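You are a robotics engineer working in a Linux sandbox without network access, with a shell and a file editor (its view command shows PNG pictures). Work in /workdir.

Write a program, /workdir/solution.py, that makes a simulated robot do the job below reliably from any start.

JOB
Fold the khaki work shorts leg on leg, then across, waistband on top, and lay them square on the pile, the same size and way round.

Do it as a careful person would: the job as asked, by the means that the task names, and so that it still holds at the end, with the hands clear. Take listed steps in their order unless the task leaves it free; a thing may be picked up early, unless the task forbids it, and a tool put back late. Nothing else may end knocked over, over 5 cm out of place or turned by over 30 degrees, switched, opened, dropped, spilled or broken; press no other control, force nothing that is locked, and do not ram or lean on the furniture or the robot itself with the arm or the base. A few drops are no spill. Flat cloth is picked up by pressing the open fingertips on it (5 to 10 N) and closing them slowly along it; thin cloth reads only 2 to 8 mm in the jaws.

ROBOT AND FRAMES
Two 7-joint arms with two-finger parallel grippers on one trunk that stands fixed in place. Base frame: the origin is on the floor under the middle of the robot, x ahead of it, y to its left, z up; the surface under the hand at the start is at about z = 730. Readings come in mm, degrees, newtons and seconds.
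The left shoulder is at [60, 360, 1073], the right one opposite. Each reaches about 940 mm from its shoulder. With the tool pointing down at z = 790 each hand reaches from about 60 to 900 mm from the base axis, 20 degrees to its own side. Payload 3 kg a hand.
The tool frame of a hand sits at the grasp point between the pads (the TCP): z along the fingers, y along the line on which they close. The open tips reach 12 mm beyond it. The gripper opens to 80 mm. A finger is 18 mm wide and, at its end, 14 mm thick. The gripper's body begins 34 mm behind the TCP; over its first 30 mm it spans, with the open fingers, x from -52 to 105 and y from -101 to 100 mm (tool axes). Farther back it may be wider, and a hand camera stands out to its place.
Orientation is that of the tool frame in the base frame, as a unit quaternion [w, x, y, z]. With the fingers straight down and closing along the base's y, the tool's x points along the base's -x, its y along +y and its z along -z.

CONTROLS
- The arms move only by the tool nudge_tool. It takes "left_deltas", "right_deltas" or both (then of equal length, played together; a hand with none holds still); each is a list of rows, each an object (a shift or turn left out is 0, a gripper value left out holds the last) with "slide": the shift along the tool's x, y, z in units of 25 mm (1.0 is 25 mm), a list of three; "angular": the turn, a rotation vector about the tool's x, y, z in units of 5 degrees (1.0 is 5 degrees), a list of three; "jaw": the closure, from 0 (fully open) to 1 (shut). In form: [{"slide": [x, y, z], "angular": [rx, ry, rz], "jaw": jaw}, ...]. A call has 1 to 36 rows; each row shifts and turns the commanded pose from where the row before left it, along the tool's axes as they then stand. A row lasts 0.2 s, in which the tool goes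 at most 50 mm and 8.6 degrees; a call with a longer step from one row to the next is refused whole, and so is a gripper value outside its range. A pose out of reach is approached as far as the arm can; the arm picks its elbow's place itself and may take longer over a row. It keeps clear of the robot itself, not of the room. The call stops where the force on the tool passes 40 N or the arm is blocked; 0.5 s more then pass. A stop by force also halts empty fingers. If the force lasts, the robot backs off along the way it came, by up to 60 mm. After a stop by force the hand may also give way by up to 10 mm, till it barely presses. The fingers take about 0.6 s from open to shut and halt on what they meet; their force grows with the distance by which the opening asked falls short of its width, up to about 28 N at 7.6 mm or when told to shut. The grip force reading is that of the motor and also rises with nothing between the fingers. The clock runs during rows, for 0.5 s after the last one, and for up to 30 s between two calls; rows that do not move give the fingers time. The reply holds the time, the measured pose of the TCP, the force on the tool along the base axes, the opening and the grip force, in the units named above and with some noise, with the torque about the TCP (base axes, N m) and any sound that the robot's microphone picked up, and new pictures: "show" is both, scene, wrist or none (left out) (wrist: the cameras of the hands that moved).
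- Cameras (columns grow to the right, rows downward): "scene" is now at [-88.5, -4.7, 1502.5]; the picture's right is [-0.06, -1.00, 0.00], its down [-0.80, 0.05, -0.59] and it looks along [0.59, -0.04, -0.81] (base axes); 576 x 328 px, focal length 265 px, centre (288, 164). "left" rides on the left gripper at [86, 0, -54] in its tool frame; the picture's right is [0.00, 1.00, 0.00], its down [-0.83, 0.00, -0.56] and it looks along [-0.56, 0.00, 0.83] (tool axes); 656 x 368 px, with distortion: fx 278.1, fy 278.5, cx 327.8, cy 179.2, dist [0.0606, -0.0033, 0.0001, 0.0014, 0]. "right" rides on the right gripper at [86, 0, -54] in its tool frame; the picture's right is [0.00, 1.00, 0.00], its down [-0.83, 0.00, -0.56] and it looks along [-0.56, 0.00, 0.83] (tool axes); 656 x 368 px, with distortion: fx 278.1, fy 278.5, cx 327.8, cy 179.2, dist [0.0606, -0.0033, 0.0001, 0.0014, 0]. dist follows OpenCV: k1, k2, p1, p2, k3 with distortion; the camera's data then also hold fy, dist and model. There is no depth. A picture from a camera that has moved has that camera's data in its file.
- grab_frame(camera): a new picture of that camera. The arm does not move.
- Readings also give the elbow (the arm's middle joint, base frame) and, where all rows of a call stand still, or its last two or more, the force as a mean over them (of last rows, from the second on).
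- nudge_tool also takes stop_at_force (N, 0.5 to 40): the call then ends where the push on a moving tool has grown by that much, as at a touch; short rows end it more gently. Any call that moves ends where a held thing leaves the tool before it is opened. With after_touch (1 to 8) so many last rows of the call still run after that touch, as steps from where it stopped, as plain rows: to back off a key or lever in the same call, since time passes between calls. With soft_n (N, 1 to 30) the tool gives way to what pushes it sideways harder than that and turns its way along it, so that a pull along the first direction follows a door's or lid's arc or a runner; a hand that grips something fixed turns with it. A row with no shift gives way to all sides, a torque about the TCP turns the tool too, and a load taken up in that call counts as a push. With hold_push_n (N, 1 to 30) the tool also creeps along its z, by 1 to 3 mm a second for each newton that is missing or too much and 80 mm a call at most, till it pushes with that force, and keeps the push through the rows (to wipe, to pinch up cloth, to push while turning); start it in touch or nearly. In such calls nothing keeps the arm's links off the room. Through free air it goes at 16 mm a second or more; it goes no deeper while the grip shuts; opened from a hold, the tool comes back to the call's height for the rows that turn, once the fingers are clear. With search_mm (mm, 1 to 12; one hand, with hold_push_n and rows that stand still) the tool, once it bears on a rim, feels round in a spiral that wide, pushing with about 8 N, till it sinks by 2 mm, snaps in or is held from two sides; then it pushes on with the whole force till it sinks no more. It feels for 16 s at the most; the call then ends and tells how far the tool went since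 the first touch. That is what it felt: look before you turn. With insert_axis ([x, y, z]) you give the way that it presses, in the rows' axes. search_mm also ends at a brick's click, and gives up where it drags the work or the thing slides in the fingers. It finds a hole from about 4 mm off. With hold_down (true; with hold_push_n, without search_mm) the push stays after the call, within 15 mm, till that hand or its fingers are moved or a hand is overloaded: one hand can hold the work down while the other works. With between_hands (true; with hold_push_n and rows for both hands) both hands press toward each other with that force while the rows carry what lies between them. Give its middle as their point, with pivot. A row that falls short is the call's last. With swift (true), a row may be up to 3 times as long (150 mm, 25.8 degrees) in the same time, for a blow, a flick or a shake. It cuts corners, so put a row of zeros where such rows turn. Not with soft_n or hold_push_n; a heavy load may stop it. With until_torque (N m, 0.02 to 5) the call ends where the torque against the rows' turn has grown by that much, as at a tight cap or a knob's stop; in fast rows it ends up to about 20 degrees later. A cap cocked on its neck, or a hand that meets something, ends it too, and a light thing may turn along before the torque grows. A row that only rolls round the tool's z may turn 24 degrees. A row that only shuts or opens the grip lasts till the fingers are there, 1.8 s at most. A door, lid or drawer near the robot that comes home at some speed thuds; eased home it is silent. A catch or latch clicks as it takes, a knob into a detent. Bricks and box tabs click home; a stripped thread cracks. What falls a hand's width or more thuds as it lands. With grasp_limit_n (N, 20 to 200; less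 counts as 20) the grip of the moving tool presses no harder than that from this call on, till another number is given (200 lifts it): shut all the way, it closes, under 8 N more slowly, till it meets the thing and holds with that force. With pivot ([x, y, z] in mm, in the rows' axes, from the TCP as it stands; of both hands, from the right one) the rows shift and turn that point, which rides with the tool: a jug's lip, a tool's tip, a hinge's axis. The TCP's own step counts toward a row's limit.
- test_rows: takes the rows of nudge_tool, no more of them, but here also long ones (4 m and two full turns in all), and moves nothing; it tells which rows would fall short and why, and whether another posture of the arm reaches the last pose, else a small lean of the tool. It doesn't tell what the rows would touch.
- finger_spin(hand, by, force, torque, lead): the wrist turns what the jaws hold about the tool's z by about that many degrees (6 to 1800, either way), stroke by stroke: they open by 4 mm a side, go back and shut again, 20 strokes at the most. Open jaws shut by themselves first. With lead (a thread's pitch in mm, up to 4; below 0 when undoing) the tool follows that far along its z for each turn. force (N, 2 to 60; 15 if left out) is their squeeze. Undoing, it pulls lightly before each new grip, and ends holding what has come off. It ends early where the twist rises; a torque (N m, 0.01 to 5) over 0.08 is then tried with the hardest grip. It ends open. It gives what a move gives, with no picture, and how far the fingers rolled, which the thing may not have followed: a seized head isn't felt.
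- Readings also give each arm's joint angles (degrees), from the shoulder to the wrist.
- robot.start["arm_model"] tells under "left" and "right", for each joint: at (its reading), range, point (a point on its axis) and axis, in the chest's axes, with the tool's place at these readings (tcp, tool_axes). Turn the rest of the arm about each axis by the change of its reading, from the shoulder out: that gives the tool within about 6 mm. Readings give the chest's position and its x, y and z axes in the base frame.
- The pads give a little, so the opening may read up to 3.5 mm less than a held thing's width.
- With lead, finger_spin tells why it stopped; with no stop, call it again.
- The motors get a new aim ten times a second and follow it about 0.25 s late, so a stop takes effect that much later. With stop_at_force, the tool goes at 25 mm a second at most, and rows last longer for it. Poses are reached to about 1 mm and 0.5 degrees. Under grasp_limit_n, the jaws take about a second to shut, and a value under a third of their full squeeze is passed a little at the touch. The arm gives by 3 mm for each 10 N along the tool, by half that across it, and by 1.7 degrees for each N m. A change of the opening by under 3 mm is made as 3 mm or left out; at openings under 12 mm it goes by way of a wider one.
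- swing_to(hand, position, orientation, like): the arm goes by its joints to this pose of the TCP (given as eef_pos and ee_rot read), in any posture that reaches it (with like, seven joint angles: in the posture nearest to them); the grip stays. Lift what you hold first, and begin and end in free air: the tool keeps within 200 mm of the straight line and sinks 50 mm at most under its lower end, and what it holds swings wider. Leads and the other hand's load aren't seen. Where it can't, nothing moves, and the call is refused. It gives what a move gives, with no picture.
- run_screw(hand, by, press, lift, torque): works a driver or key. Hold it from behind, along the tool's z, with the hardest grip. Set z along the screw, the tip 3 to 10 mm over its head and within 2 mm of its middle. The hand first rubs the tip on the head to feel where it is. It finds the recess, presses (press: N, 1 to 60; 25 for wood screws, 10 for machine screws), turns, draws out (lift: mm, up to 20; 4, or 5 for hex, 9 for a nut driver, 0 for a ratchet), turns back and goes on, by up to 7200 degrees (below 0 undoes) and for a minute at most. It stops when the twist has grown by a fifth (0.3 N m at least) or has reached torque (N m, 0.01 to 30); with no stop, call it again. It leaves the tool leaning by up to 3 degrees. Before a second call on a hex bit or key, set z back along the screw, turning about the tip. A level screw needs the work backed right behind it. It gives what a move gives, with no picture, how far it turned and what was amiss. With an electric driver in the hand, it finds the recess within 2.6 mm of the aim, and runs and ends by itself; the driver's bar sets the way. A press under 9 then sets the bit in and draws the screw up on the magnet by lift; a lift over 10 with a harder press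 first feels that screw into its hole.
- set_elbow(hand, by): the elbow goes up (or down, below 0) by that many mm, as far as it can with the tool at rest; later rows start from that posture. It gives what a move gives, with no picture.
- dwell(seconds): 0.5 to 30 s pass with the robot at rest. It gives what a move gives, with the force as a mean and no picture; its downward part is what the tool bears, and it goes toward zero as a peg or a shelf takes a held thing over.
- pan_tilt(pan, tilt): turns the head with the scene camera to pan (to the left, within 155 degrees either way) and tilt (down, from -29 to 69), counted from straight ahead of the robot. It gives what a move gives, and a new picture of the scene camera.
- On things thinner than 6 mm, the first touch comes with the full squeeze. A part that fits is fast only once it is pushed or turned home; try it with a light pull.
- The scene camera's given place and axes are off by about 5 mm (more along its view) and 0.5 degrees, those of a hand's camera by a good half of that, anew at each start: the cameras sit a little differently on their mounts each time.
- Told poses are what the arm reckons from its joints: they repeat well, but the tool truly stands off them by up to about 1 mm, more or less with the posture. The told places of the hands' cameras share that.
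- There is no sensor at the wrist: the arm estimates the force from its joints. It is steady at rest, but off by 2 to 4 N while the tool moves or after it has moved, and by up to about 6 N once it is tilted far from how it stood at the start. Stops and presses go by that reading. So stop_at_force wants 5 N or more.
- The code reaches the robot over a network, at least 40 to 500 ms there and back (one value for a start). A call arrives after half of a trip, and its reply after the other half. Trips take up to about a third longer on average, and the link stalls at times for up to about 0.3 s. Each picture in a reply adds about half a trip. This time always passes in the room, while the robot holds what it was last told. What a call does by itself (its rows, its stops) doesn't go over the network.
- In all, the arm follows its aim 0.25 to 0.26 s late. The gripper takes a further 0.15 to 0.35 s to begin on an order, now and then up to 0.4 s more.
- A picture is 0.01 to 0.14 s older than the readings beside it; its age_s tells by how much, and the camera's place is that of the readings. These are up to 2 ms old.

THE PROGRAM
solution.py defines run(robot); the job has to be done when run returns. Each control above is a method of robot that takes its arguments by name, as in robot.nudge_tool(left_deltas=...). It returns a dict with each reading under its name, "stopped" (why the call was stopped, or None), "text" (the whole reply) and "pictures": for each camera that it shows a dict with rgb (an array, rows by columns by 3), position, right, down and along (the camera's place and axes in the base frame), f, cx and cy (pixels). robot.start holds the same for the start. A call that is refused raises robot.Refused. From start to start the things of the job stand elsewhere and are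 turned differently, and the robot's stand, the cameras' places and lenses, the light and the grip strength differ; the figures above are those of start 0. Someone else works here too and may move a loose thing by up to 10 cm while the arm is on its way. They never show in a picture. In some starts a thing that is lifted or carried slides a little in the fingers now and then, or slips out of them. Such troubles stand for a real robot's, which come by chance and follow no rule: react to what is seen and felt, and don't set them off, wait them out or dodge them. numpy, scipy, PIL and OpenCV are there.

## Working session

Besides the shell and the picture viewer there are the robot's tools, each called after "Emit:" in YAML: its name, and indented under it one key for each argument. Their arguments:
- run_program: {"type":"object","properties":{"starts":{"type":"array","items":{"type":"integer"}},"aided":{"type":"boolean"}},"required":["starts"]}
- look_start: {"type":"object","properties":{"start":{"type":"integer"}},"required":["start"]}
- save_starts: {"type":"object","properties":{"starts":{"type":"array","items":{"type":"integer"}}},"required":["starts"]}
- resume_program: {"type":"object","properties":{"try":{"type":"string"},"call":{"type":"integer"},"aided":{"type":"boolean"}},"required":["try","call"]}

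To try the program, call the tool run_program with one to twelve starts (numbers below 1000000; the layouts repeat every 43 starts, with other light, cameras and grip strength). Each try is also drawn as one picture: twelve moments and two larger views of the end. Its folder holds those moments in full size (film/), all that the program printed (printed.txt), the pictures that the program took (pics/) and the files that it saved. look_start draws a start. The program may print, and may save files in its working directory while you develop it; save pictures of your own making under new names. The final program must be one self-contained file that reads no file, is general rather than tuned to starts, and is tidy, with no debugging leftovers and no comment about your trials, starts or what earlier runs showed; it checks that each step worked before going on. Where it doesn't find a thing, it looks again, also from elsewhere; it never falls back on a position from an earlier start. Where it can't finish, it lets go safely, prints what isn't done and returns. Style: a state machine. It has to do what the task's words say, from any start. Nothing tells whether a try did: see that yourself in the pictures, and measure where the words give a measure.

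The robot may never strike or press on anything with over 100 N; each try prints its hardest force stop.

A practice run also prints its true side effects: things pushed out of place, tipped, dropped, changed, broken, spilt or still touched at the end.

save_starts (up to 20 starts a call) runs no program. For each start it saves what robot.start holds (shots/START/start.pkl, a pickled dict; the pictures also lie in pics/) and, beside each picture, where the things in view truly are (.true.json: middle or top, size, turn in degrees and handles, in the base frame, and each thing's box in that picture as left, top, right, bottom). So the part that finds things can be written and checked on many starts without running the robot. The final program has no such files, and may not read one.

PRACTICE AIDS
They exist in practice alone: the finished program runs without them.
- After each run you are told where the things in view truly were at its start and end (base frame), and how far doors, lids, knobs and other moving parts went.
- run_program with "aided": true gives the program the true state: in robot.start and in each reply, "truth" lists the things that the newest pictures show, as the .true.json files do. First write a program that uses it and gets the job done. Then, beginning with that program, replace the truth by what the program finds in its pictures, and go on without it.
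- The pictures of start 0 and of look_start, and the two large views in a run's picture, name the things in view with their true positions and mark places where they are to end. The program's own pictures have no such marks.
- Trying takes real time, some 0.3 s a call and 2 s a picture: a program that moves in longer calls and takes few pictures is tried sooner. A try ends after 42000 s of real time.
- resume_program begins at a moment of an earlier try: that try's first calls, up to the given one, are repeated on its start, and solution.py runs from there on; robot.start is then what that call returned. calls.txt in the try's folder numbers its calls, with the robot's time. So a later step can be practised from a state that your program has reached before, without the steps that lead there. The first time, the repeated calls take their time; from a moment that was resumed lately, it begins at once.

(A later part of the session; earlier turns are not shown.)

View /workdir/m0.png

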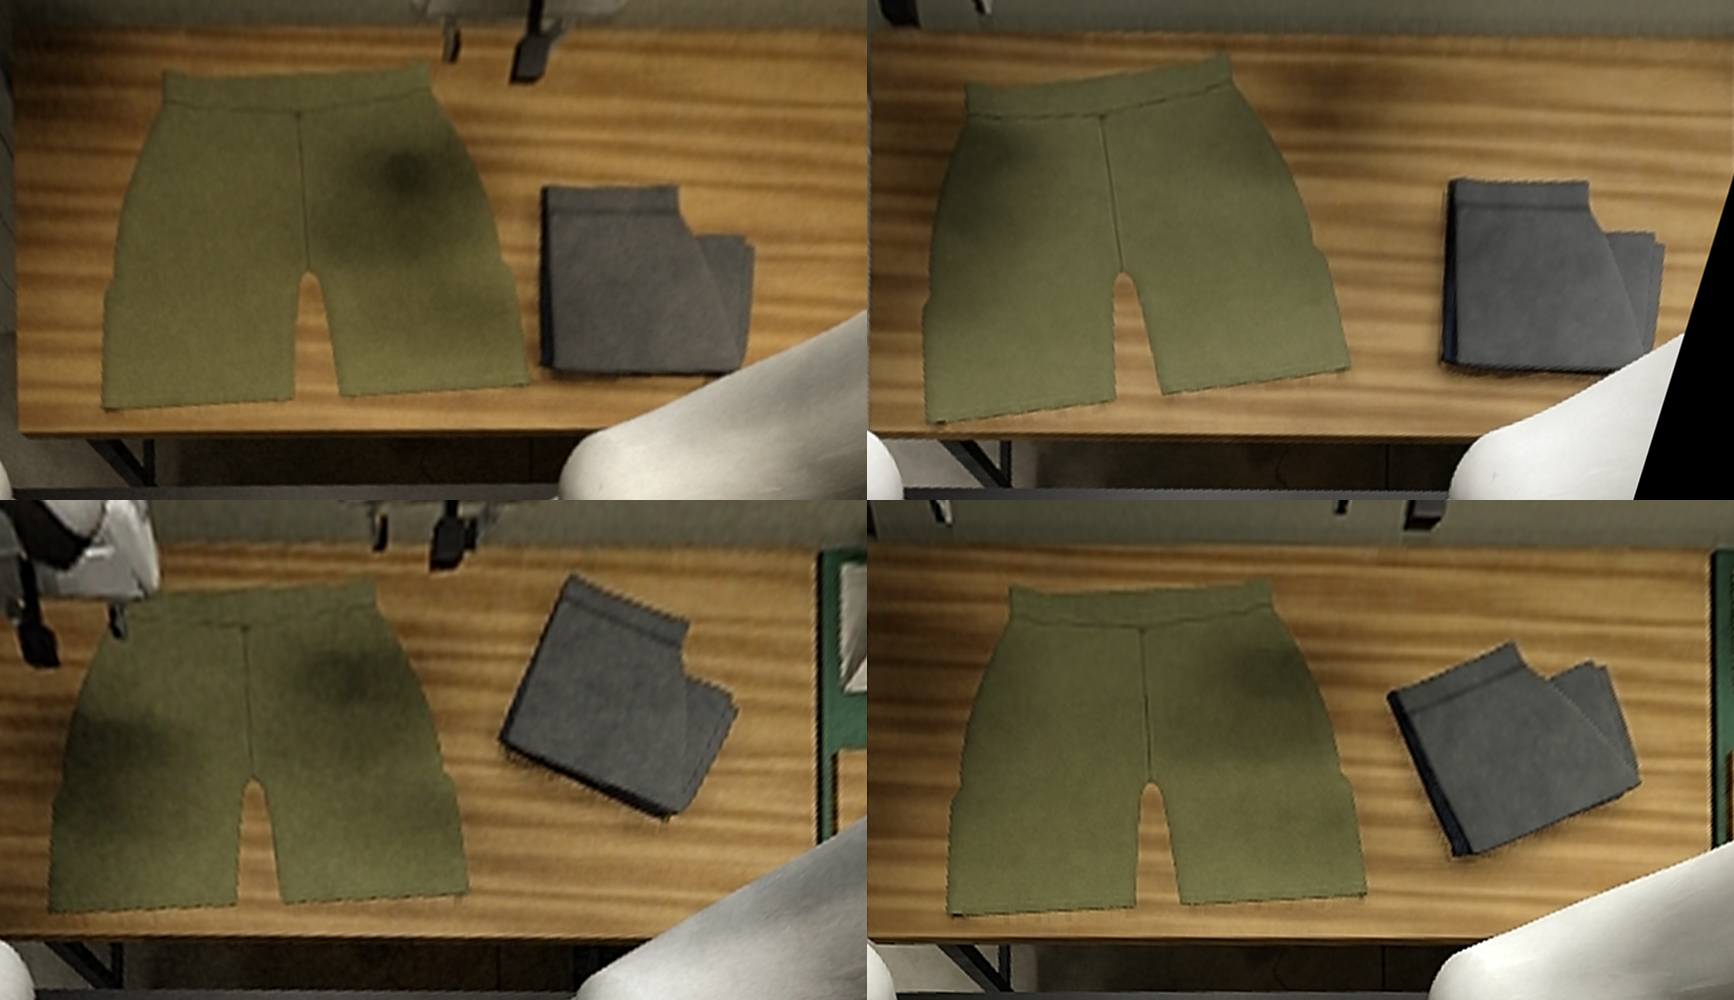

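View /workdir/runs/002_start1/pics/000_scene.png

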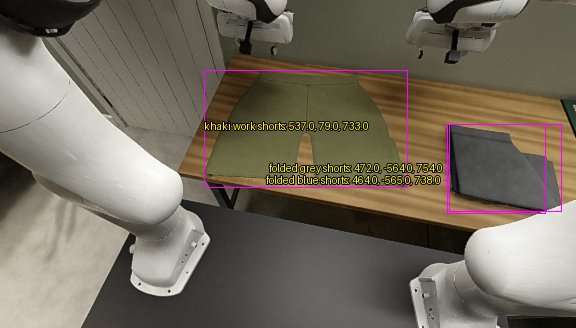

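```bash
mkdir -p /workdir/dev && cd /workdir && cat > dev/lib.py <<'E'
import math, pickle, time
import numpy as np, cv2
from scipy.spatial.transform import Rotation as Rot

def quat_to_mat(q):
    return Rot.from_quat([q[1],q[2],q[3],q[0]]).as_matrix()
def mat_to_quat(R):
    q=Rot.from_matrix(R).as_quat(); return [float(q[3]),float(q[0]),float(q[1]),float(q[2])]
def rotv(axis,deg):
    a=np.array(axis,float); return Rot.from_rotvec(a/np.linalg.norm(a)*math.radians(deg)).as_matrix()
DOWN=np.diag([-1.,1.,-1.])
def tool(yaw=0,lean=0,toward=0):
    """fingers down, turned by yaw about z, tips leaning out by lean toward the compass direction"""
    t=math.radians(toward)
    return rotv([math.sin(t),-math.cos(t),0],lean)@rotv([0,0,1],yaw)@DOWN
HANDS=('left','right')
class Bot:
    def __init__(s,robot):
        s.r=robot; s.last=robot.start; s.jaw={}; s.cmd={}
        for h in HANDS:
            s.sync(h); s.jaw[h]=0.0 if s.last[h+'_width']>70 else (1.0 if s.last[h+'_width']<15 else 1-s.last[h+'_width']/80)
    def pose(s,h): return np.array(s.last[h+'_eef_pos'],float),quat_to_mat(s.last[h+'_ee_rot'])
    def sync(s,h): s.cmd[h]=s.pose(h)
    def log(s,tag):
        l=s.last
        print(tag,'t',l['clock'],'stop',l['stopped'],'|',' | '.join(f"{h[0]} {l[h+'_eef_pos']} F{l[h+'_force']} w{l[h+'_width']} g{l[h+'_finger_force']}" for h in HANDS))
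    def truth(s):
        for t in s.last.get('truth',[]) if isinstance(s.last.get('truth'),list) else [s.last.get('truth')]: print('   T',t)
    def rows(s,h,path):
        p,R=s.cmd[h]; out=[]
        for q,Q,j in path:
            out.append(dict(slide=[float(v) for v in R.T@(q-p)/25],angular=[float(v) for v in Rot.from_matrix(R.T@Q).as_rotvec(degrees=True)/5],jaw=float(j)))
            p,R=q,Q
        return out
    def play(s,paths,**kw):
        n=max(len(v) for v in paths.values())
        paths={h:v+[v[-1]]*(n-len(v)) for h,v in paths.items()}
        show=kw.pop('show',None)
        k=math.ceil(n/36); size=math.ceil(n/k)
        for i in range(0,n,size):
            args={h+'_deltas':s.rows(h,v[i:i+size]) for h,v in paths.items()}
            if show and i+size>=n: args['show']=show
            s.last=s.r.nudge_tool(**args,**kw)
            for h,v in paths.items():
                e=v[min(i+size,n)-1]; s.jaw[h]=e[2]
                s.sync(h)
                d=np.linalg.norm(s.cmd[h][0]-e[0])
                if d>4 and not kw: print('  short',h,round(d,1),s.last['stopped'])
            if s.last['stopped']: break
        return s.last
    def line(s,goals,step=40,turn=7,jaw=None,**kw):
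        n=1
        goals={h:(np.array(g[0],float) if g[0] is not None else s.cmd[h][0],g[1] if g[1] is not None else s.cmd[h][1]) for h,g in goals.items()}
        for h,(q,Q) in goals.items():
            p,R=s.cmd[h]
            n=max(n,math.ceil(np.linalg.norm(q-p)/step),math.ceil(math.degrees(Rot.from_matrix(R.T@Q).magnitude())/turn))
        paths={}
        for h,(q,Q) in goals.items():
            p,R=s.cmd[h]; w=Rot.from_matrix(R.T@Q).as_rotvec()
            paths[h]=[(p+(q-p)*i/n,R@Rot.from_rotvec(w*i/n).as_matrix(),s.jaw[h] if jaw is None else jaw) for i in range(1,n+1)]
        return s.play(paths,**kw)
    def to(s,h,p=None,R=None,**kw): return s.line({h:(p,R)},**kw)
    def by(s,h,d,**kw): return s.line({h:(s.cmd[h][0]+np.array(d,float),None)},**kw)
    def jaws(s,hands,seq,**kw):
        return s.play({h:[(*s.cmd[h],j) for j in seq] for h in hands},**kw)
    def pic(s,cam):
        s.last=s.r.grab_frame(camera=cam); return s.last['pictures'][cam]
E
cat > dev/mk.sh <<'E'
#!/bin/bash
cat /workdir/dev/lib.py "$@" > /workdir/solution.py
E
chmod +x dev/mk.sh
cat > dev/e1.py <<'E'

def run(robot):
    b=Bot(robot); b.truth()
    b.to('right',[400,-200,800],tool()); b.log('over')
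    b.pic('right'); b.truth()
    b.to('right',[400,-250,760]); b.log('low'); b.pic('right')
    b.by('right',[0,0,-30],step=4,stop_at_force=6); b.log('touch'); print(b.last['text'])
    b.jaws(['right'],[0,0,0]+list(np.linspace(0.05,1,20))+[1,1,1],hold_push_n=7,show='wrist'); b.log('pinch'); print(b.last['text'])
    b.by('right',[0,0,40],step=10,show='both'); b.log('lift')
    b.by('right',[0,60,120],step=15,show='both'); b.log('lift');b.truth()
    b.by('right',[0,60,120],step=15,show='both'); b.log('lift');b.truth()
    b.by('right',[100,0,200],step=15,show='both'); b.log('lift');b.truth()
E
dev/mk.sh dev/e1.py
```

```text
(no output)
```

Emit:
run_program:
  starts: [0]
  aided: true

```text
start 0: the program ran to its end; ended at 32 s after 10 calls; force stops 0; side effects: work shorts is still touched; picture: runs/003_start0/film.png
truly, at the start (base frame, mm): khaki work shorts middle [533.0, -30.0, 733.0], its own corners (two of the hem, then the upper outer ends) [[279.0, 274.0, 737.0], [312.0, -359.0, 736.0], [785.0, -215.0, 737.0], [764.0, 177.0, 741.0]], the middle of its top edge [775.0, -17.0, 732.0], 100% lying open; folded grey shorts middle [455.0, -535.0, 754.0], turned -89.0 degrees; folded blue shorts middle [447.0, -537.0, 738.0], turned -92.0 degrees
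truly, at the end (base frame, mm): khaki work shorts middle [517.0, -120.0, 938.0], its own corners (two of the hem, then the upper outer ends) [[328.0, -86.0, 732.0], [440.0, -195.0, 1142.0], [497.0, -215.0, 876.0], [629.0, -36.0, 733.0]], the middle of its top edge [626.0, -169.0, 818.0], 18% lying open
0.9, 62.5, 12.1]
left_elbow: [191.9, 336.8, 1371.0]
right_eef_pos: [400.9, -249.2, 745.0]
right_ee_rot: [0.003, 0.0, 1.0, 0.002]
right_force: [0.6, 1.1, 6.7]
right_mean force: [0.23, 0.56, 6.81]
right_wrist_torque: [0.09, -0.05, -0.03]
right_width: 7.0
right_finger_force: 14.4
right_joint angles: [15.0, 21.6, -0.3, 159.1, -13.3, -1.1, 28.0]
right_elbow: [247.1, -311.0, 1336.1]
right joints allow a turn about the tool's z of: [150.0, -280.0]
chest position: [-0.1, 0.0, 1073.1]
chest axes: [[1.0, 0.0, 0.0], [0.0, 1.0, -0.0001], [0.0, 0.0001, 1.0]]
head pan, tilt: [-3.6, 53.6]
lift t 22.1 stop None | l [649.6, 241.4, 1059.4] F[-0.8, -0.2, -0.6] w80.0 g0.0 | r [400.1, -249.9, 782.3] F[0.2, 0.2, -0.8] w6.9 g15.2
lift t 24.9 stop None | l [649.5, 241.3, 1059.4] F[-1.2, -0.8, 0.3] w80.0 g0.1 | r [400.3, -189.6, 902.3] F[0.0, -1.3, -2.5] w6.9 g15.0
   T {'name': 'khaki work shorts', 'centre': [514.0, -43.0, 763.0], 'corners': [[280.0, 259.0, 733.0], [330.0, -236.0, 866.0], [714.0, -256.0, 734.0], [747.0, 136.0, 740.0]], 'top_z': 917.0, 'own_corners': [[280.0, 259.0, 733.0], [346.0, -245.0, 813.0], [714.0, -256.0, 734.0], [747.0, 136.0, 740.0]], 'lies_open': 0.78, 'neck': [746.0, -60.0, 732.0]}
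   T {'name': 'folded grey shorts', 'centre': [455.0, -535.0, 754.0], 'size': [317.0, 278.0, 16.0], 'yaw': -89.0, 'tilt': 0, 'foot_top_z': [746.0, 762.0]}
   T {'name': 'folded blue shorts', 'centre': [447.0, -537.0, 738.0], 'size': [317.0, 278.0, 16.0], 'yaw': -92.0, 'tilt': 0, 'foot_top_z': [727.0, 748.0]}
lift t 27.7 stop None | l [649.4, 241.3, 1059.5] F[-1.7, -0.9, -0.3] w80.0 g0.0 | r [400.3, -129.8, 1022.6] F[-0.6, -1.0, -2.0] w7.0 g14.6
   T {'name': 'khaki work shorts', 'centre': [479.0, -33.0, 808.0], 'corners': [[321.0, -163.0, 994.0], [549.0, -268.0, 734.0], [726.0, 77.0, 740.0], [280.0, 260.0, 732.0]], 'top_z': 1037.0, 'own_corners': [[280.0, 260.0, 732.0], [346.0, -188.0, 934.0], [549.0, -268.0, 734.0], [726.0, 77.0, 740.0]], 'lies_open': 0.66, 'neck': [668.0, -110.0, 732.0]}
lift t 31.7 stop None | l [649.4, 241.4, 1059.5] F[-1.6, -0.7, -0.2] w80.0 g0.1 | r [501.1, -129.8, 1221.7] F[-0.5, -1.1, -1.4] w6.9 g14.4
   T {'name': 'khaki work shorts', 'centre': [517.0, -121.0, 938.0], 'corners': [[328.0, -86.0, 732.0], [494.0, -230.0, 853.0], [679.0, -110.0, 812.0], [411.0, 15.0, 731.0]], 'top_z': 1236.0, 'own_corners': [[328.0, -86.0, 732.0], [441.0, -196.0, 1143.0], [501.0, -216.0, 876.0], [631.0, -36.0, 733.0]], 'lies_open': 0.18, 'neck': [628.0, -168.0, 818.0]}
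```

```bash
cd /workdir; ls runs/003_start0 runs/003_start0/*/; cat runs/003_start0/calls.txt; head -c 5000 runs/003_start0/printed.txt
```

```text
runs/003_start0:
calls.txt
film
film.png
pics
printed.txt
solution.py

runs/003_start0/film/:
00_0s.png
01_6s.png
02_6s.png
03_20s.png
04_22s.png
05_22s.png
06_25s.png
07_25s.png
08_28s.png
09_32s.png
10_32s.png
11_32s.png

runs/003_start0/pics/:
000_left.json
000_left.png
000_right.json
000_right.png
000_scene.json
000_scene.png
002_right.json
002_right.png
004_right.json
004_right.png
007_right.json
007_right.png
009_right.json
009_right.png
009_scene.json
009_scene.png
010_right.json
010_right.png
010_scene.json
010_scene.png
011_right.json
011_right.png
011_scene.json
011_scene.png
012_right.json
012_right.png
012_scene.json
012_scene.png
1 1.9 s nudge_tool
2 2.1 s grab_frame
3 3.4 s nudge_tool
4 3.6 s grab_frame
5 5.7 s nudge_tool
6 20.4 s nudge_tool
7 22.1 s nudge_tool
8 24.9 s nudge_tool
9 27.7 s nudge_tool
10 31.7 s nudge_tool
   T {'name': 'khaki work shorts', 'centre': [533.0, -30.0, 733.0], 'corners': [[279.0, 274.0, 737.0], [312.0, -359.0, 736.0], [785.0, -215.0, 737.0], [764.0, 177.0, 741.0]], 'top_z': 748.0, 'own_corners': [[279.0, 274.0, 737.0], [312.0, -359.0, 736.0], [785.0, -215.0, 737.0], [764.0, 177.0, 741.0]], 'lies_open': 1.0, 'neck': [775.0, -17.0, 732.0]}
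   T {'name': 'folded grey shorts', 'centre': [455.0, -535.0, 754.0], 'size': [317.0, 278.0, 16.0], 'yaw': -89.0, 'tilt': 0, 'foot_top_z': [746.0, 762.0]}
   T {'name': 'folded blue shorts', 'centre': [447.0, -537.0, 738.0], 'size': [317.0, 278.0, 16.0], 'yaw': -92.0, 'tilt': 0, 'foot_top_z': [727.0, 748.0]}
over t 1.9 stop None | l [649.2, 241.3, 1059.6] F[-0.2, -0.4, 0.6] w80.0 g0.0 | r [399.7, -199.9, 800.7] F[-2.1, 0.1, 0.7] w80.0 g0.0
   T {'name': 'khaki work shorts', 'centre': [533.0, -30.0, 733.0], 'corners': [[279.0, 274.0, 737.0], [312.0, -359.0, 736.0], [785.0, -215.0, 737.0], [764.0, 177.0, 741.0]], 'top_z': 748.0, 'own_corners': [[279.0, 274.0, 737.0], [312.0, -359.0, 736.0], [785.0, -215.0, 737.0], [764.0, 177.0, 741.0]], 'lies_open': 1.0, 'neck': [775.0, -17.0, 732.0]}
   T {'name': 'folded blue shorts', 'centre': [447.0, -537.0, 738.0], 'size': [317.0, 278.0, 16.0], 'yaw': -92.0, 'tilt': 0, 'foot_top_z': [727.0, 748.0]}
   T {'name': 'folded grey shorts', 'centre': [455.0, -535.0, 754.0], 'size': [317.0, 278.0, 16.0], 'yaw': -89.0, 'tilt': 0, 'foot_top_z': [746.0, 762.0]}
low t 3.4 stop None | l [649.2, 241.4, 1059.6] F[0.5, -0.6, 0.3] w80.0 g0.1 | r [400.3, -250.0, 759.6] F[-1.0, -1.2, 0.5] w80.0 g0.0
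touch t 5.7 stop stopped in row 6 (right hand): the force on the tool changed by as much as was asked; the commanded pose now lies on the row's line, as far along as the tool got | l [649.3, 241.2, 1059.7] F[-1.1, 0.0, 0.4] w80.0 g0.1 | r [400.9, -249.6, 745.1] F[-0.3, -1.0, 2.8] w80.0 g0.1
clock: 5.7
left_eef_pos: [649.3, 241.2, 1059.7]
left_ee_rot: [0.0, 0.0, 1.0, 0.0]
left_force: [-1.1, 0.0, 0.4]
left_wrist_torque: [-0.1, -0.12, 0.01]
left_width: 80.0
left_finger_force: 0.1
left_joint angles: [6.8, 9.7, 4.9, 107.8, -0.9, 62.5, 12.1]
left_elbow: [191.9, 336.8, 1371.0]
right_eef_pos: [400.9, -249.6, 745.1]
right_ee_rot: [0.001, 0.0, 1.0, 0.0]
right_force: [-0.3, -1.0, 2.8]
right_wrist_torque: [0.19, -0.09, 0.03]
right_width: 80.0
right_finger_force: 0.1
right_joint angles: [15.1, 21.5, -0.4, 159.0, -13.4, -0.5, 28.1]
right_elbow: [246.0, -309.9, 1336.9]
right joints allow a turn about the tool's z of: [150.0, -280.0]
chest position: [-0.2, -0.1, 1073.1]
chest axes: [[1.0, 0.0, 0.0001], [0.0, 1.0, 0.0], [-0.0001, 0.0, 1.0]]
head pan, tilt: [-3.6, 53.6]
stopped in row 6 (right hand): the force on the tool changed by as much as was asked; the commanded pose now lies on the row's line, as far along as the tool got
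pinch t 20.4 stop None | l [649.3, 241.5, 1059.5] F[-1.1, -0.1, -0.3] w80.0 g0.0 | r [400.9, -249.2, 745.0] F[0.6, 1.1, 6.7] w7.0 g14.4
clock: 20.4
left_eef_pos: [649.3, 241.5, 1059.5]
left_ee_rot: [0.0, 0.0, 1.0, 0.0]
left_force: [-1.1, -0.1, -0.3]
left_mean force: [-0.96, -0.24, -0.32]
left_wrist_torque: [-0.01, -0.15, 0.06]
left_width: 80.0
left_finger_force: 0.0
left_joint angles: [6.7, 9.7, 4.9, 107.8, -0.9, 62.5, 12.1]
left_elbow: [191.9, 336.8, 1371.0]
right_eef_pos: [400.9, -249.2, 745.0]
right_ee_rot: [0.003, 0.0, 1.0, 0.002]
right_force: [0.6, 1.1, 6.7]
right_mean force: [0.23, 0.56, 6.81]
right_wrist_torque: [0.09, -0.05, -0.03]
right_width: 7.0
right_finger_force: 14.4
right_joint angles: [15.0, 21.6, -0.3, 159.1, -13.3, -1.1, 28.0]
right_elbow: [247.1, -311.0, 1336.1]
right joints allow a turn about the tool's z of: [150.0, -280.0]
chest position: [-0.1, 0.0, 1073.1]
chest axes: [[1.0, 0.0, 0.0], [0.0, 1.0, -0.0001], [0.0, 0.0001, 1.0]]
head pan, tilt: [-3.6, 53.6]
lift t 22.1 stop None | l [649.6, 241.4, 1059.4] F[-0.8, -0.2, -0.6] w80.0 g0.0 | r [400.1, -249.9, 782.3] F[0.2, 0.2, -0.8] w6.9 g15.2
lift t 24.9 stop None | l [649.5, 241.3, 1059.4] F[-1.2, -0.8, 0.3] w80.0 g0.1 | r [400.3, -189.6, 902.3] F[0.0, -1.3, -2.5] w6.9 g15.0
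   T {'name': 'khaki work shorts', 'centre': [514.0, -43.0, 763.0], 'corners': [[280.0, 259.0, 733.0], [330.0, -236.0, 866.0], [714.0, -256.0, 734.0], [747.0, 136.0, 740.0]], 'top_z': 917.0, 'own_corners': [[280.0, 259.0, 733.0], [346.0, -245.0, 813.0], [714.0, -256.0, 734.0], [747.0, 136.0, 740.0]], 'lies_open': 0.78, 'neck': [746.0, -60.0, 732.0]}
   T {'name': 'folded grey shorts', 'centre': [455.0, -535.0, 754.0], 'size': [317.0, 278.0, 16.0], 'yaw': -89.0, 'tilt': 0, 'foot_top_z': [746.0, 762.0]}
   T {'name': 'folded blue shorts', 'centre': [447.0, -537.0, 738.0], 'size': [317.0, 278.0, 16.0], 'yaw': -92.0, 'tilt': 0, 'foot_top_z': [727.0, 748.0]}
lift t 27.7 stop None | l [649.4, 241.3, 1059.5] F[-1.7, -0.9, -0.3] w80.0 g0.0 | r [400.3, -129.8, 1022.6] F[-0.6, -1.0, -2.0] w7.0 g14.6
   T {'name': 'khaki work shorts', 'centre': [479.0, -33.0, 808.0], 'corners': [[321.0, -163.0, 994.0], [549.0, -2
```

View /workdir/runs/003_start0/film.png

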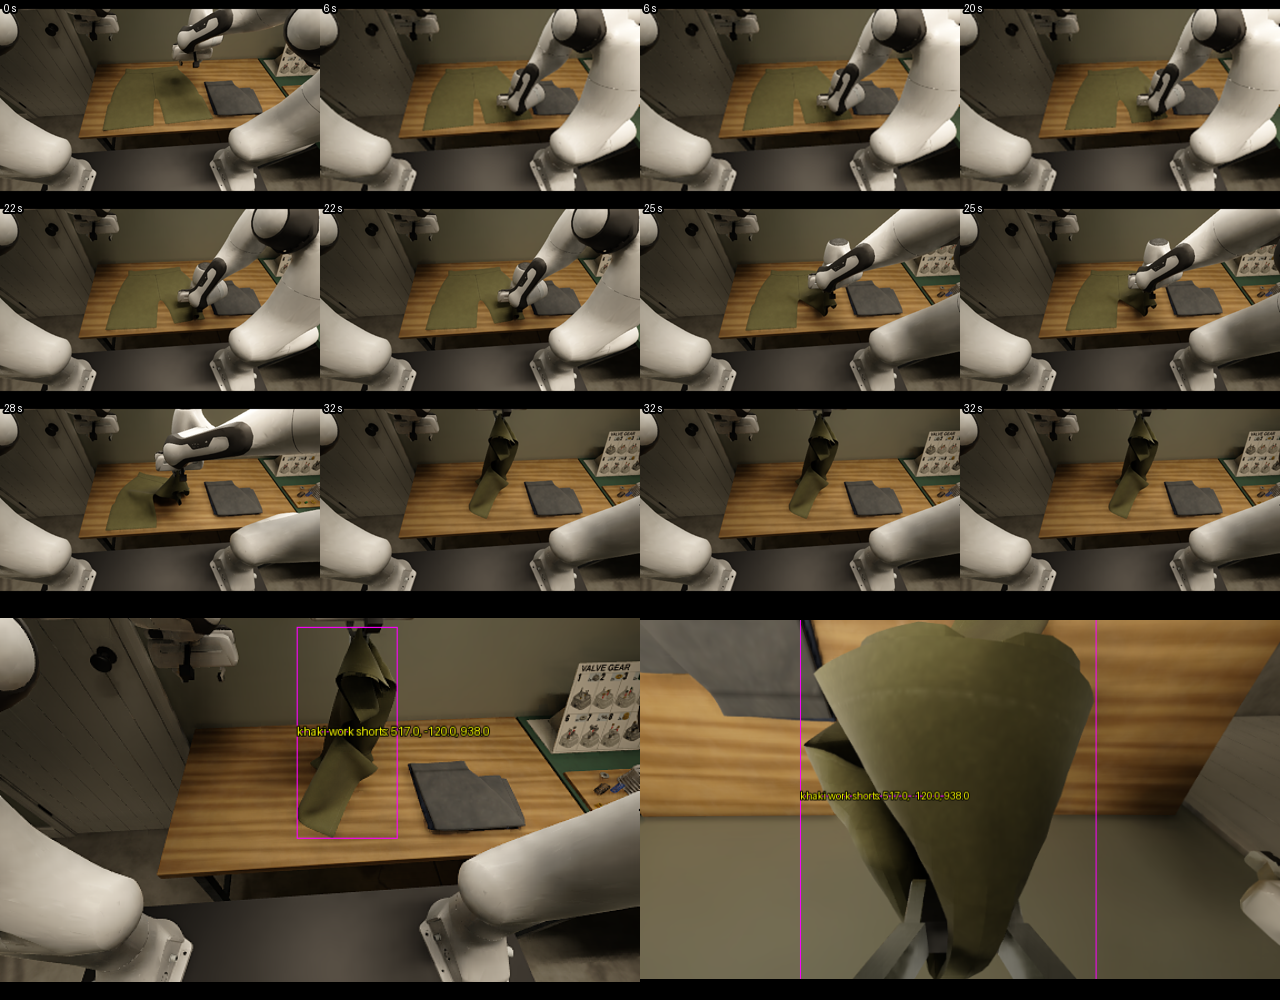

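```bash
cd /workdir; cat > dev/mont.py <<'E'
import sys,cv2,numpy as np,os
# mont.py cols scale files...
cols=int(sys.argv[1]);sc=float(sys.argv[2]);fs=sys.argv[3:]
ims=[]
for f in fs:
    im=cv2.imread(f); im=cv2.resize(im,None,fx=sc,fy=sc,interpolation=cv2.INTER_CUBIC if sc>1 else cv2.INTER_AREA)
    cv2.putText(im,os.path.basename(f)[:-4],(3,14),0,0.5,(0,255,255),1); ims.append(im)
H=max(i.shape[0] for i in ims);W=max(i.shape[1] for i in ims)
rows=-(-len(ims)//cols);out=np.zeros((rows*H,cols*W,3),np.uint8)
for k,i in enumerate(ims): out[k//cols*H:k//cols*H+i.shape[0],k%cols*W:k%cols*W+i.shape[1]]=i
cv2.imwrite('/workdir/m0.png',out)
E
P=runs/003_start0/pics; python3 dev/mont.py 2 1 $P/004_right.png $P/007_right.png $P/009_right.png $P/010_right.png $P/010_scene.png $P/011_scene.png
```

```text
(no output)
```

View /workdir/m0.png

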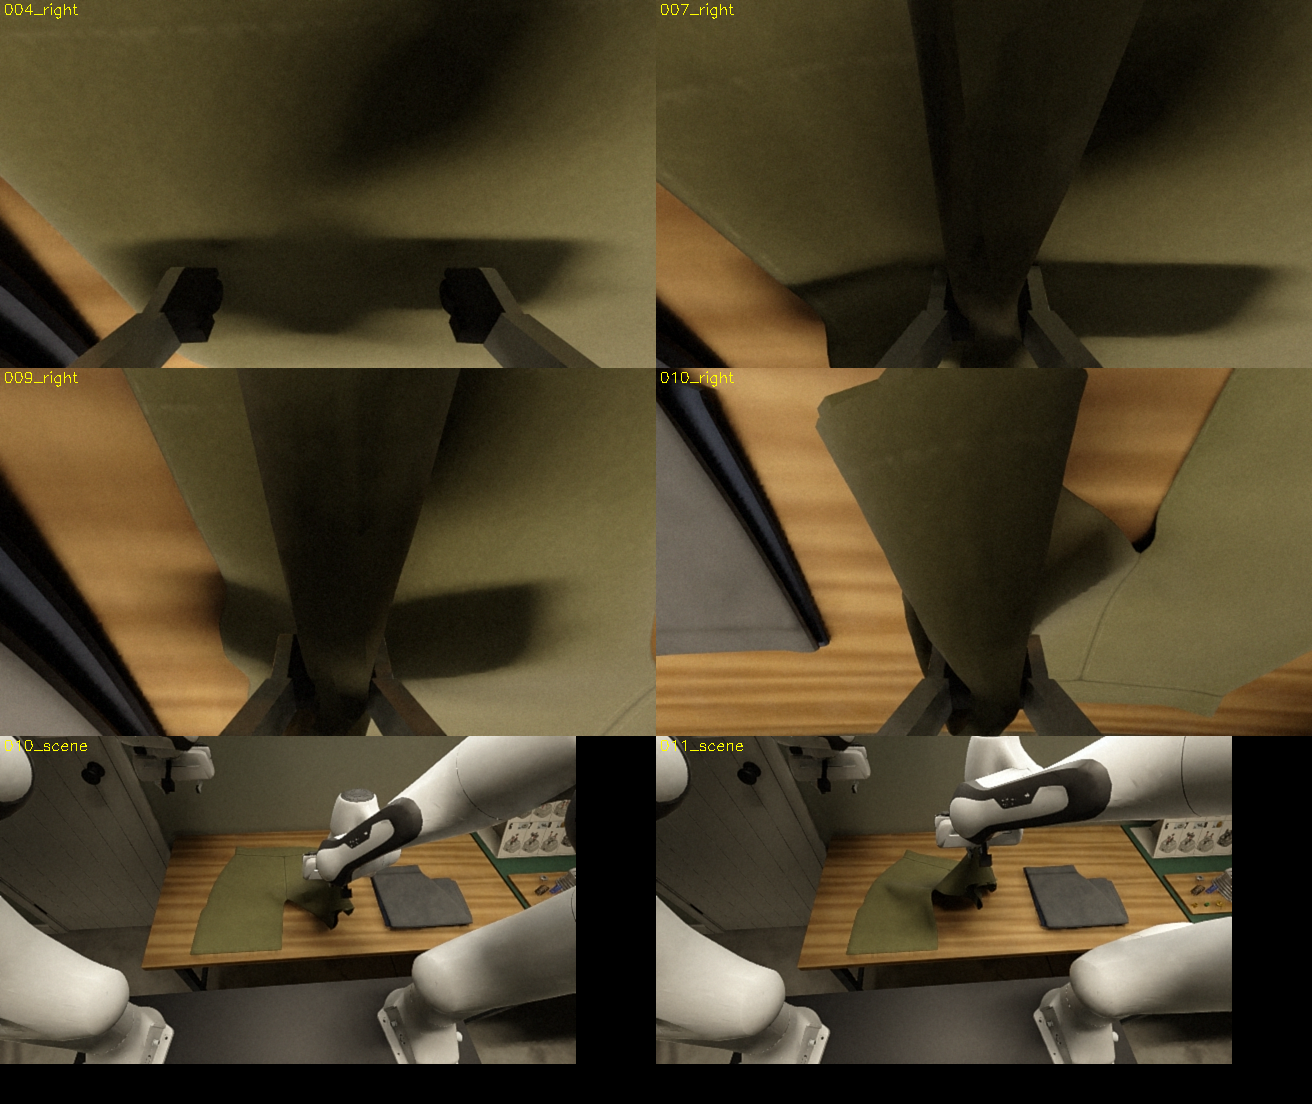

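```bash
cd /workdir; cat > dev/e2.py <<'E'

def pinch(b,h,xy,R,opening,push=7,n=6,z0=752):
    j0=1-opening/80
    b.to(h,[xy[0],xy[1],790],R,jaw=j0)
    b.to(h,[xy[0],xy[1],z0])
    b.jaws([h],[j0]*2,hold_push_n=push,show='wrist'); b.log('touch')
    b.jaws([h],list(np.linspace(j0,1,n+1)[1:])+[1],hold_push_n=push,show='wrist'); b.log('pinch')
def run(robot):
    import os; print(os.getcwd(),os.listdir('.'),os.path.exists('/workdir/dev'))
    t0=time.time()
    b=Bot(robot)
    # left hem corner, jaws across the side seam
    pinch(b,'left',(305,268),tool(3),40)
    b.by('left',[0,-20,60],step=15,show='wrist'); b.log('lift')
    b.by('left',[0,-130,50],step=20,show='both'); b.log('lift')
    b.by('left',[0,-110,-95],step=20,show='both'); b.log('down')
    b.jaws(['left'],[0.5,0.5],show='wrist'); b.log('open')
    b.by('left',[0,0,100],show='both'); b.log('up')
    b.to('left',[500,300,1000],show='both')
    print(time.time()-t0)
    pinch(b,'right',(338,-340),tool(3),30)
    b.by('right',[0,20,60],step=15,show='wrist'); b.log('lift')
    b.by('right',[0,130,50],step=20,show='both'); b.log('lift')
    b.by('right',[0,110,-95],step=20,show='both'); b.log('down')
    b.jaws(['right'],[0.5,0.5],show='wrist'); b.log('open')
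    b.by('right',[0,0,100],show='both'); b.log('up')
    b.to('right',[500,-300,1000],show='both')
    print(time.time()-t0)
E
dev/mk.sh dev/e2.py
```

```text
(no output)
```

Emit:
run_program:
  starts: [0]
  aided: true

```text
start 0: the program ran to its end; ended at 43 s after 20 calls; force stops 1, the hardest at 68 N; side effects: none; picture: runs/004_start0/film.png
truly, at the start (base frame, mm): khaki work shorts middle [533.0, -30.0, 733.0], its own corners (two of the hem, then the upper outer ends) [[279.0, 274.0, 737.0], [312.0, -359.0, 736.0], [785.0, -215.0, 737.0], [764.0, 177.0, 741.0]], the middle of its top edge [775.0, -17.0, 732.0], 100% lying open; folded grey shorts middle [455.0, -535.0, 754.0], turned -89.0 degrees; folded blue shorts middle [447.0, -537.0, 738.0], turned -92.0 degrees
truly, at the end (base frame, mm): khaki work shorts middle [533.0, -30.0, 732.0], its own corners (two of the hem, then the upper outer ends) [[279.0, 275.0, 734.0], [310.0, -356.0, 732.0], [785.0, -217.0, 735.0], [764.0, 178.0, 739.0]], the middle of its top edge [775.0, -17.0, 732.0], 100% lying open; folded blue shorts middle [447.0, -537.0, 738.0], turned -92.0 degrees; folded grey shorts middle [455.0, -535.0, 754.0], turned -89.0 degrees
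/workdir/runs/004_start0 ['.link', 'solution.py', 'printed.txt', 'pics'] True
touch t 7.2 stop None | l [304.8, 267.4, 749.6] F[0.1, -0.2, 1.4] w40.0 g0.1 | r [535.6, -221.5, 969.3] F[0.7, -1.0, 0.6] w80.0 g0.1
pinch t 9.7 stop None | l [304.5, 267.4, 746.3] F[-0.6, -0.5, 1.2] w0.0 g21.7 | r [535.6, -221.5, 969.4] F[0.7, -0.9, 0.7] w80.0 g0.1
lift t 11.5 stop None | l [305.0, 247.2, 806.1] F[-0.9, 0.1, 0.7] w0.0 g21.1 | r [535.6, -221.6, 969.3] F[1.0, -0.8, 1.1] w80.0 g0.1
lift t 13.8 stop None | l [304.7, 117.5, 854.9] F[-0.2, -0.7, 0.9] w0.0 g21.7 | r [535.6, -221.5, 969.3] F[1.1, -0.8, 1.0] w80.0 g0.0
down t 16.4 stop None | l [305.2, 7.0, 760.7] F[-0.5, 0.4, 0.5] w0.0 g21.7 | r [535.6, -221.4, 969.3] F[0.7, -1.1, 0.8] w80.0 g0.1
open t 18.2 stop None | l [304.9, 7.0, 760.9] F[-0.6, -0.5, 0.5] w40.0 g0.0 | r [535.6, -221.5, 969.4] F[0.6, -1.1, 0.7] w80.0 g0.0
up t 19.6 stop None | l [305.1, 7.1, 860.6] F[0.6, -1.0, -1.2] w40.0 g0.1 | r [535.6, -221.7, 969.2] F[0.3, -0.7, 0.3] w80.0 g0.0
47.262447118759155
touch t 28.1 stop None | l [500.2, 300.1, 999.9] F[-0.6, -0.6, 0.1] w40.0 g0.0 | r [338.1, -339.6, 754.2] F[-0.4, 0.3, 7.4] w29.4 g0.2
pinch t 30.7 stop None | l [500.4, 300.1, 999.8] F[-0.3, -0.7, -0.4] w40.0 g0.0 | r [338.0, -340.2, 747.6] F[-0.4, -0.1, 1.6] w0.0 g22.5
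lift t 33.0 stop None | l [500.2, 299.9, 1000.0] F[0.0, -1.6, 0.2] w40.0 g0.1 | r [338.6, -320.6, 808.7] F[-0.9, -1.0, 1.2] w0.0 g22.2
  short right 110.3 None
lift t 34.3 stop None | l [500.1, 300.4, 999.9] F[-0.3, -0.6, 0.4] w40.0 g0.0 | r [337.3, -292.9, 817.4] F[-1.1, -2.6, 0.5] w0.0 g22.2
  short right 32.1 stopped in row 8 (right hand): the force on the tool passed its limit at 68 N (the readings are from after the stop); the commanded pose is now the measured one
down t 37.0 stop stopped in row 8 (right hand): the force on the tool passed its limit at 68 N (the readings are from after the stop); the commanded pose is now the measured one | l [500.2, 299.9, 999.9] F[0.5, 0.4, 0.1] w40.0 g0.1 | r [337.6, -205.6, 745.1] F[-1.4, -0.2, 5.8] w0.0 g22.0
open t 40.1 stop None | l [500.2, 300.0, 999.9] F[-1.1, 0.6, 1.2] w40.0 g0.1 | r [337.5, -205.7, 745.7] F[-1.7, -0.3, 1.7] w39.8 g0.1
  short right 91.4 None
up t 41.2 stop None | l [500.0, 300.2, 999.9] F[-0.1, -0.3, 1.1] w40.0 g0.1 | r [336.3, -207.4, 754.3] F[-2.2, -0.7, 0.2] w40.0 g0.1
  short right 300.9 None
113.21848201751709
```

```bash
cd /workdir; R=$(ls -d runs/* | tail -1); cat $R/printed.txt; python3 dev/mont.py 3 0.85 $(ls $R/pics/*_left.png $R/pics/*_right.png | grep -v 000_)
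```

```text
/workdir/runs/004_start0 ['.link', 'solution.py', 'printed.txt', 'pics'] True
touch t 7.2 stop None | l [304.8, 267.4, 749.6] F[0.1, -0.2, 1.4] w40.0 g0.1 | r [535.6, -221.5, 969.3] F[0.7, -1.0, 0.6] w80.0 g0.1
pinch t 9.7 stop None | l [304.5, 267.4, 746.3] F[-0.6, -0.5, 1.2] w0.0 g21.7 | r [535.6, -221.5, 969.4] F[0.7, -0.9, 0.7] w80.0 g0.1
lift t 11.5 stop None | l [305.0, 247.2, 806.1] F[-0.9, 0.1, 0.7] w0.0 g21.1 | r [535.6, -221.6, 969.3] F[1.0, -0.8, 1.1] w80.0 g0.1
lift t 13.8 stop None | l [304.7, 117.5, 854.9] F[-0.2, -0.7, 0.9] w0.0 g21.7 | r [535.6, -221.5, 969.3] F[1.1, -0.8, 1.0] w80.0 g0.0
down t 16.4 stop None | l [305.2, 7.0, 760.7] F[-0.5, 0.4, 0.5] w0.0 g21.7 | r [535.6, -221.4, 969.3] F[0.7, -1.1, 0.8] w80.0 g0.1
open t 18.2 stop None | l [304.9, 7.0, 760.9] F[-0.6, -0.5, 0.5] w40.0 g0.0 | r [535.6, -221.5, 969.4] F[0.6, -1.1, 0.7] w80.0 g0.0
up t 19.6 stop None | l [305.1, 7.1, 860.6] F[0.6, -1.0, -1.2] w40.0 g0.1 | r [535.6, -221.7, 969.2] F[0.3, -0.7, 0.3] w80.0 g0.0
47.262447118759155
touch t 28.1 stop None | l [500.2, 300.1, 999.9] F[-0.6, -0.6, 0.1] w40.0 g0.0 | r [338.1, -339.6, 754.2] F[-0.4, 0.3, 7.4] w29.4 g0.2
pinch t 30.7 stop None | l [500.4, 300.1, 999.8] F[-0.3, -0.7, -0.4] w40.0 g0.0 | r [338.0, -340.2, 747.6] F[-0.4, -0.1, 1.6] w0.0 g22.5
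lift t 33.0 stop None | l [500.2, 299.9, 1000.0] F[0.0, -1.6, 0.2] w40.0 g0.1 | r [338.6, -320.6, 808.7] F[-0.9, -1.0, 1.2] w0.0 g22.2
  short right 110.3 None
lift t 34.3 stop None | l [500.1, 300.4, 999.9] F[-0.3, -0.6, 0.4] w40.0 g0.0 | r [337.3, -292.9, 817.4] F[-1.1, -2.6, 0.5] w0.0 g22.2
  short right 32.1 stopped in row 8 (right hand): the force on the tool passed its limit at 68 N (the readings are from after the stop); the commanded pose is now the measured one
down t 37.0 stop stopped in row 8 (right hand): the force on the tool passed its limit at 68 N (the readings are from after the stop); the commanded pose is now the measured one | l [500.2, 299.9, 999.9] F[0.5, 0.4, 0.1] w40.0 g0.1 | r [337.6, -205.6, 745.1] F[-1.4, -0.2, 5.8] w0.0 g22.0
open t 40.1 stop None | l [500.2, 300.0, 999.9] F[-1.1, 0.6, 1.2] w40.0 g0.1 | r [337.5, -205.7, 745.7] F[-1.7, -0.3, 1.7] w39.8 g0.1
  short right 91.4 None
up t 41.2 stop None | l [500.0, 300.2, 999.9] F[-0.1, -0.3, 1.1] w40.0 g0.1 | r [336.3, -207.4, 754.3] F[-2.2, -0.7, 0.2] w40.0 g0.1
  short right 300.9 None
113.21848201751709
```

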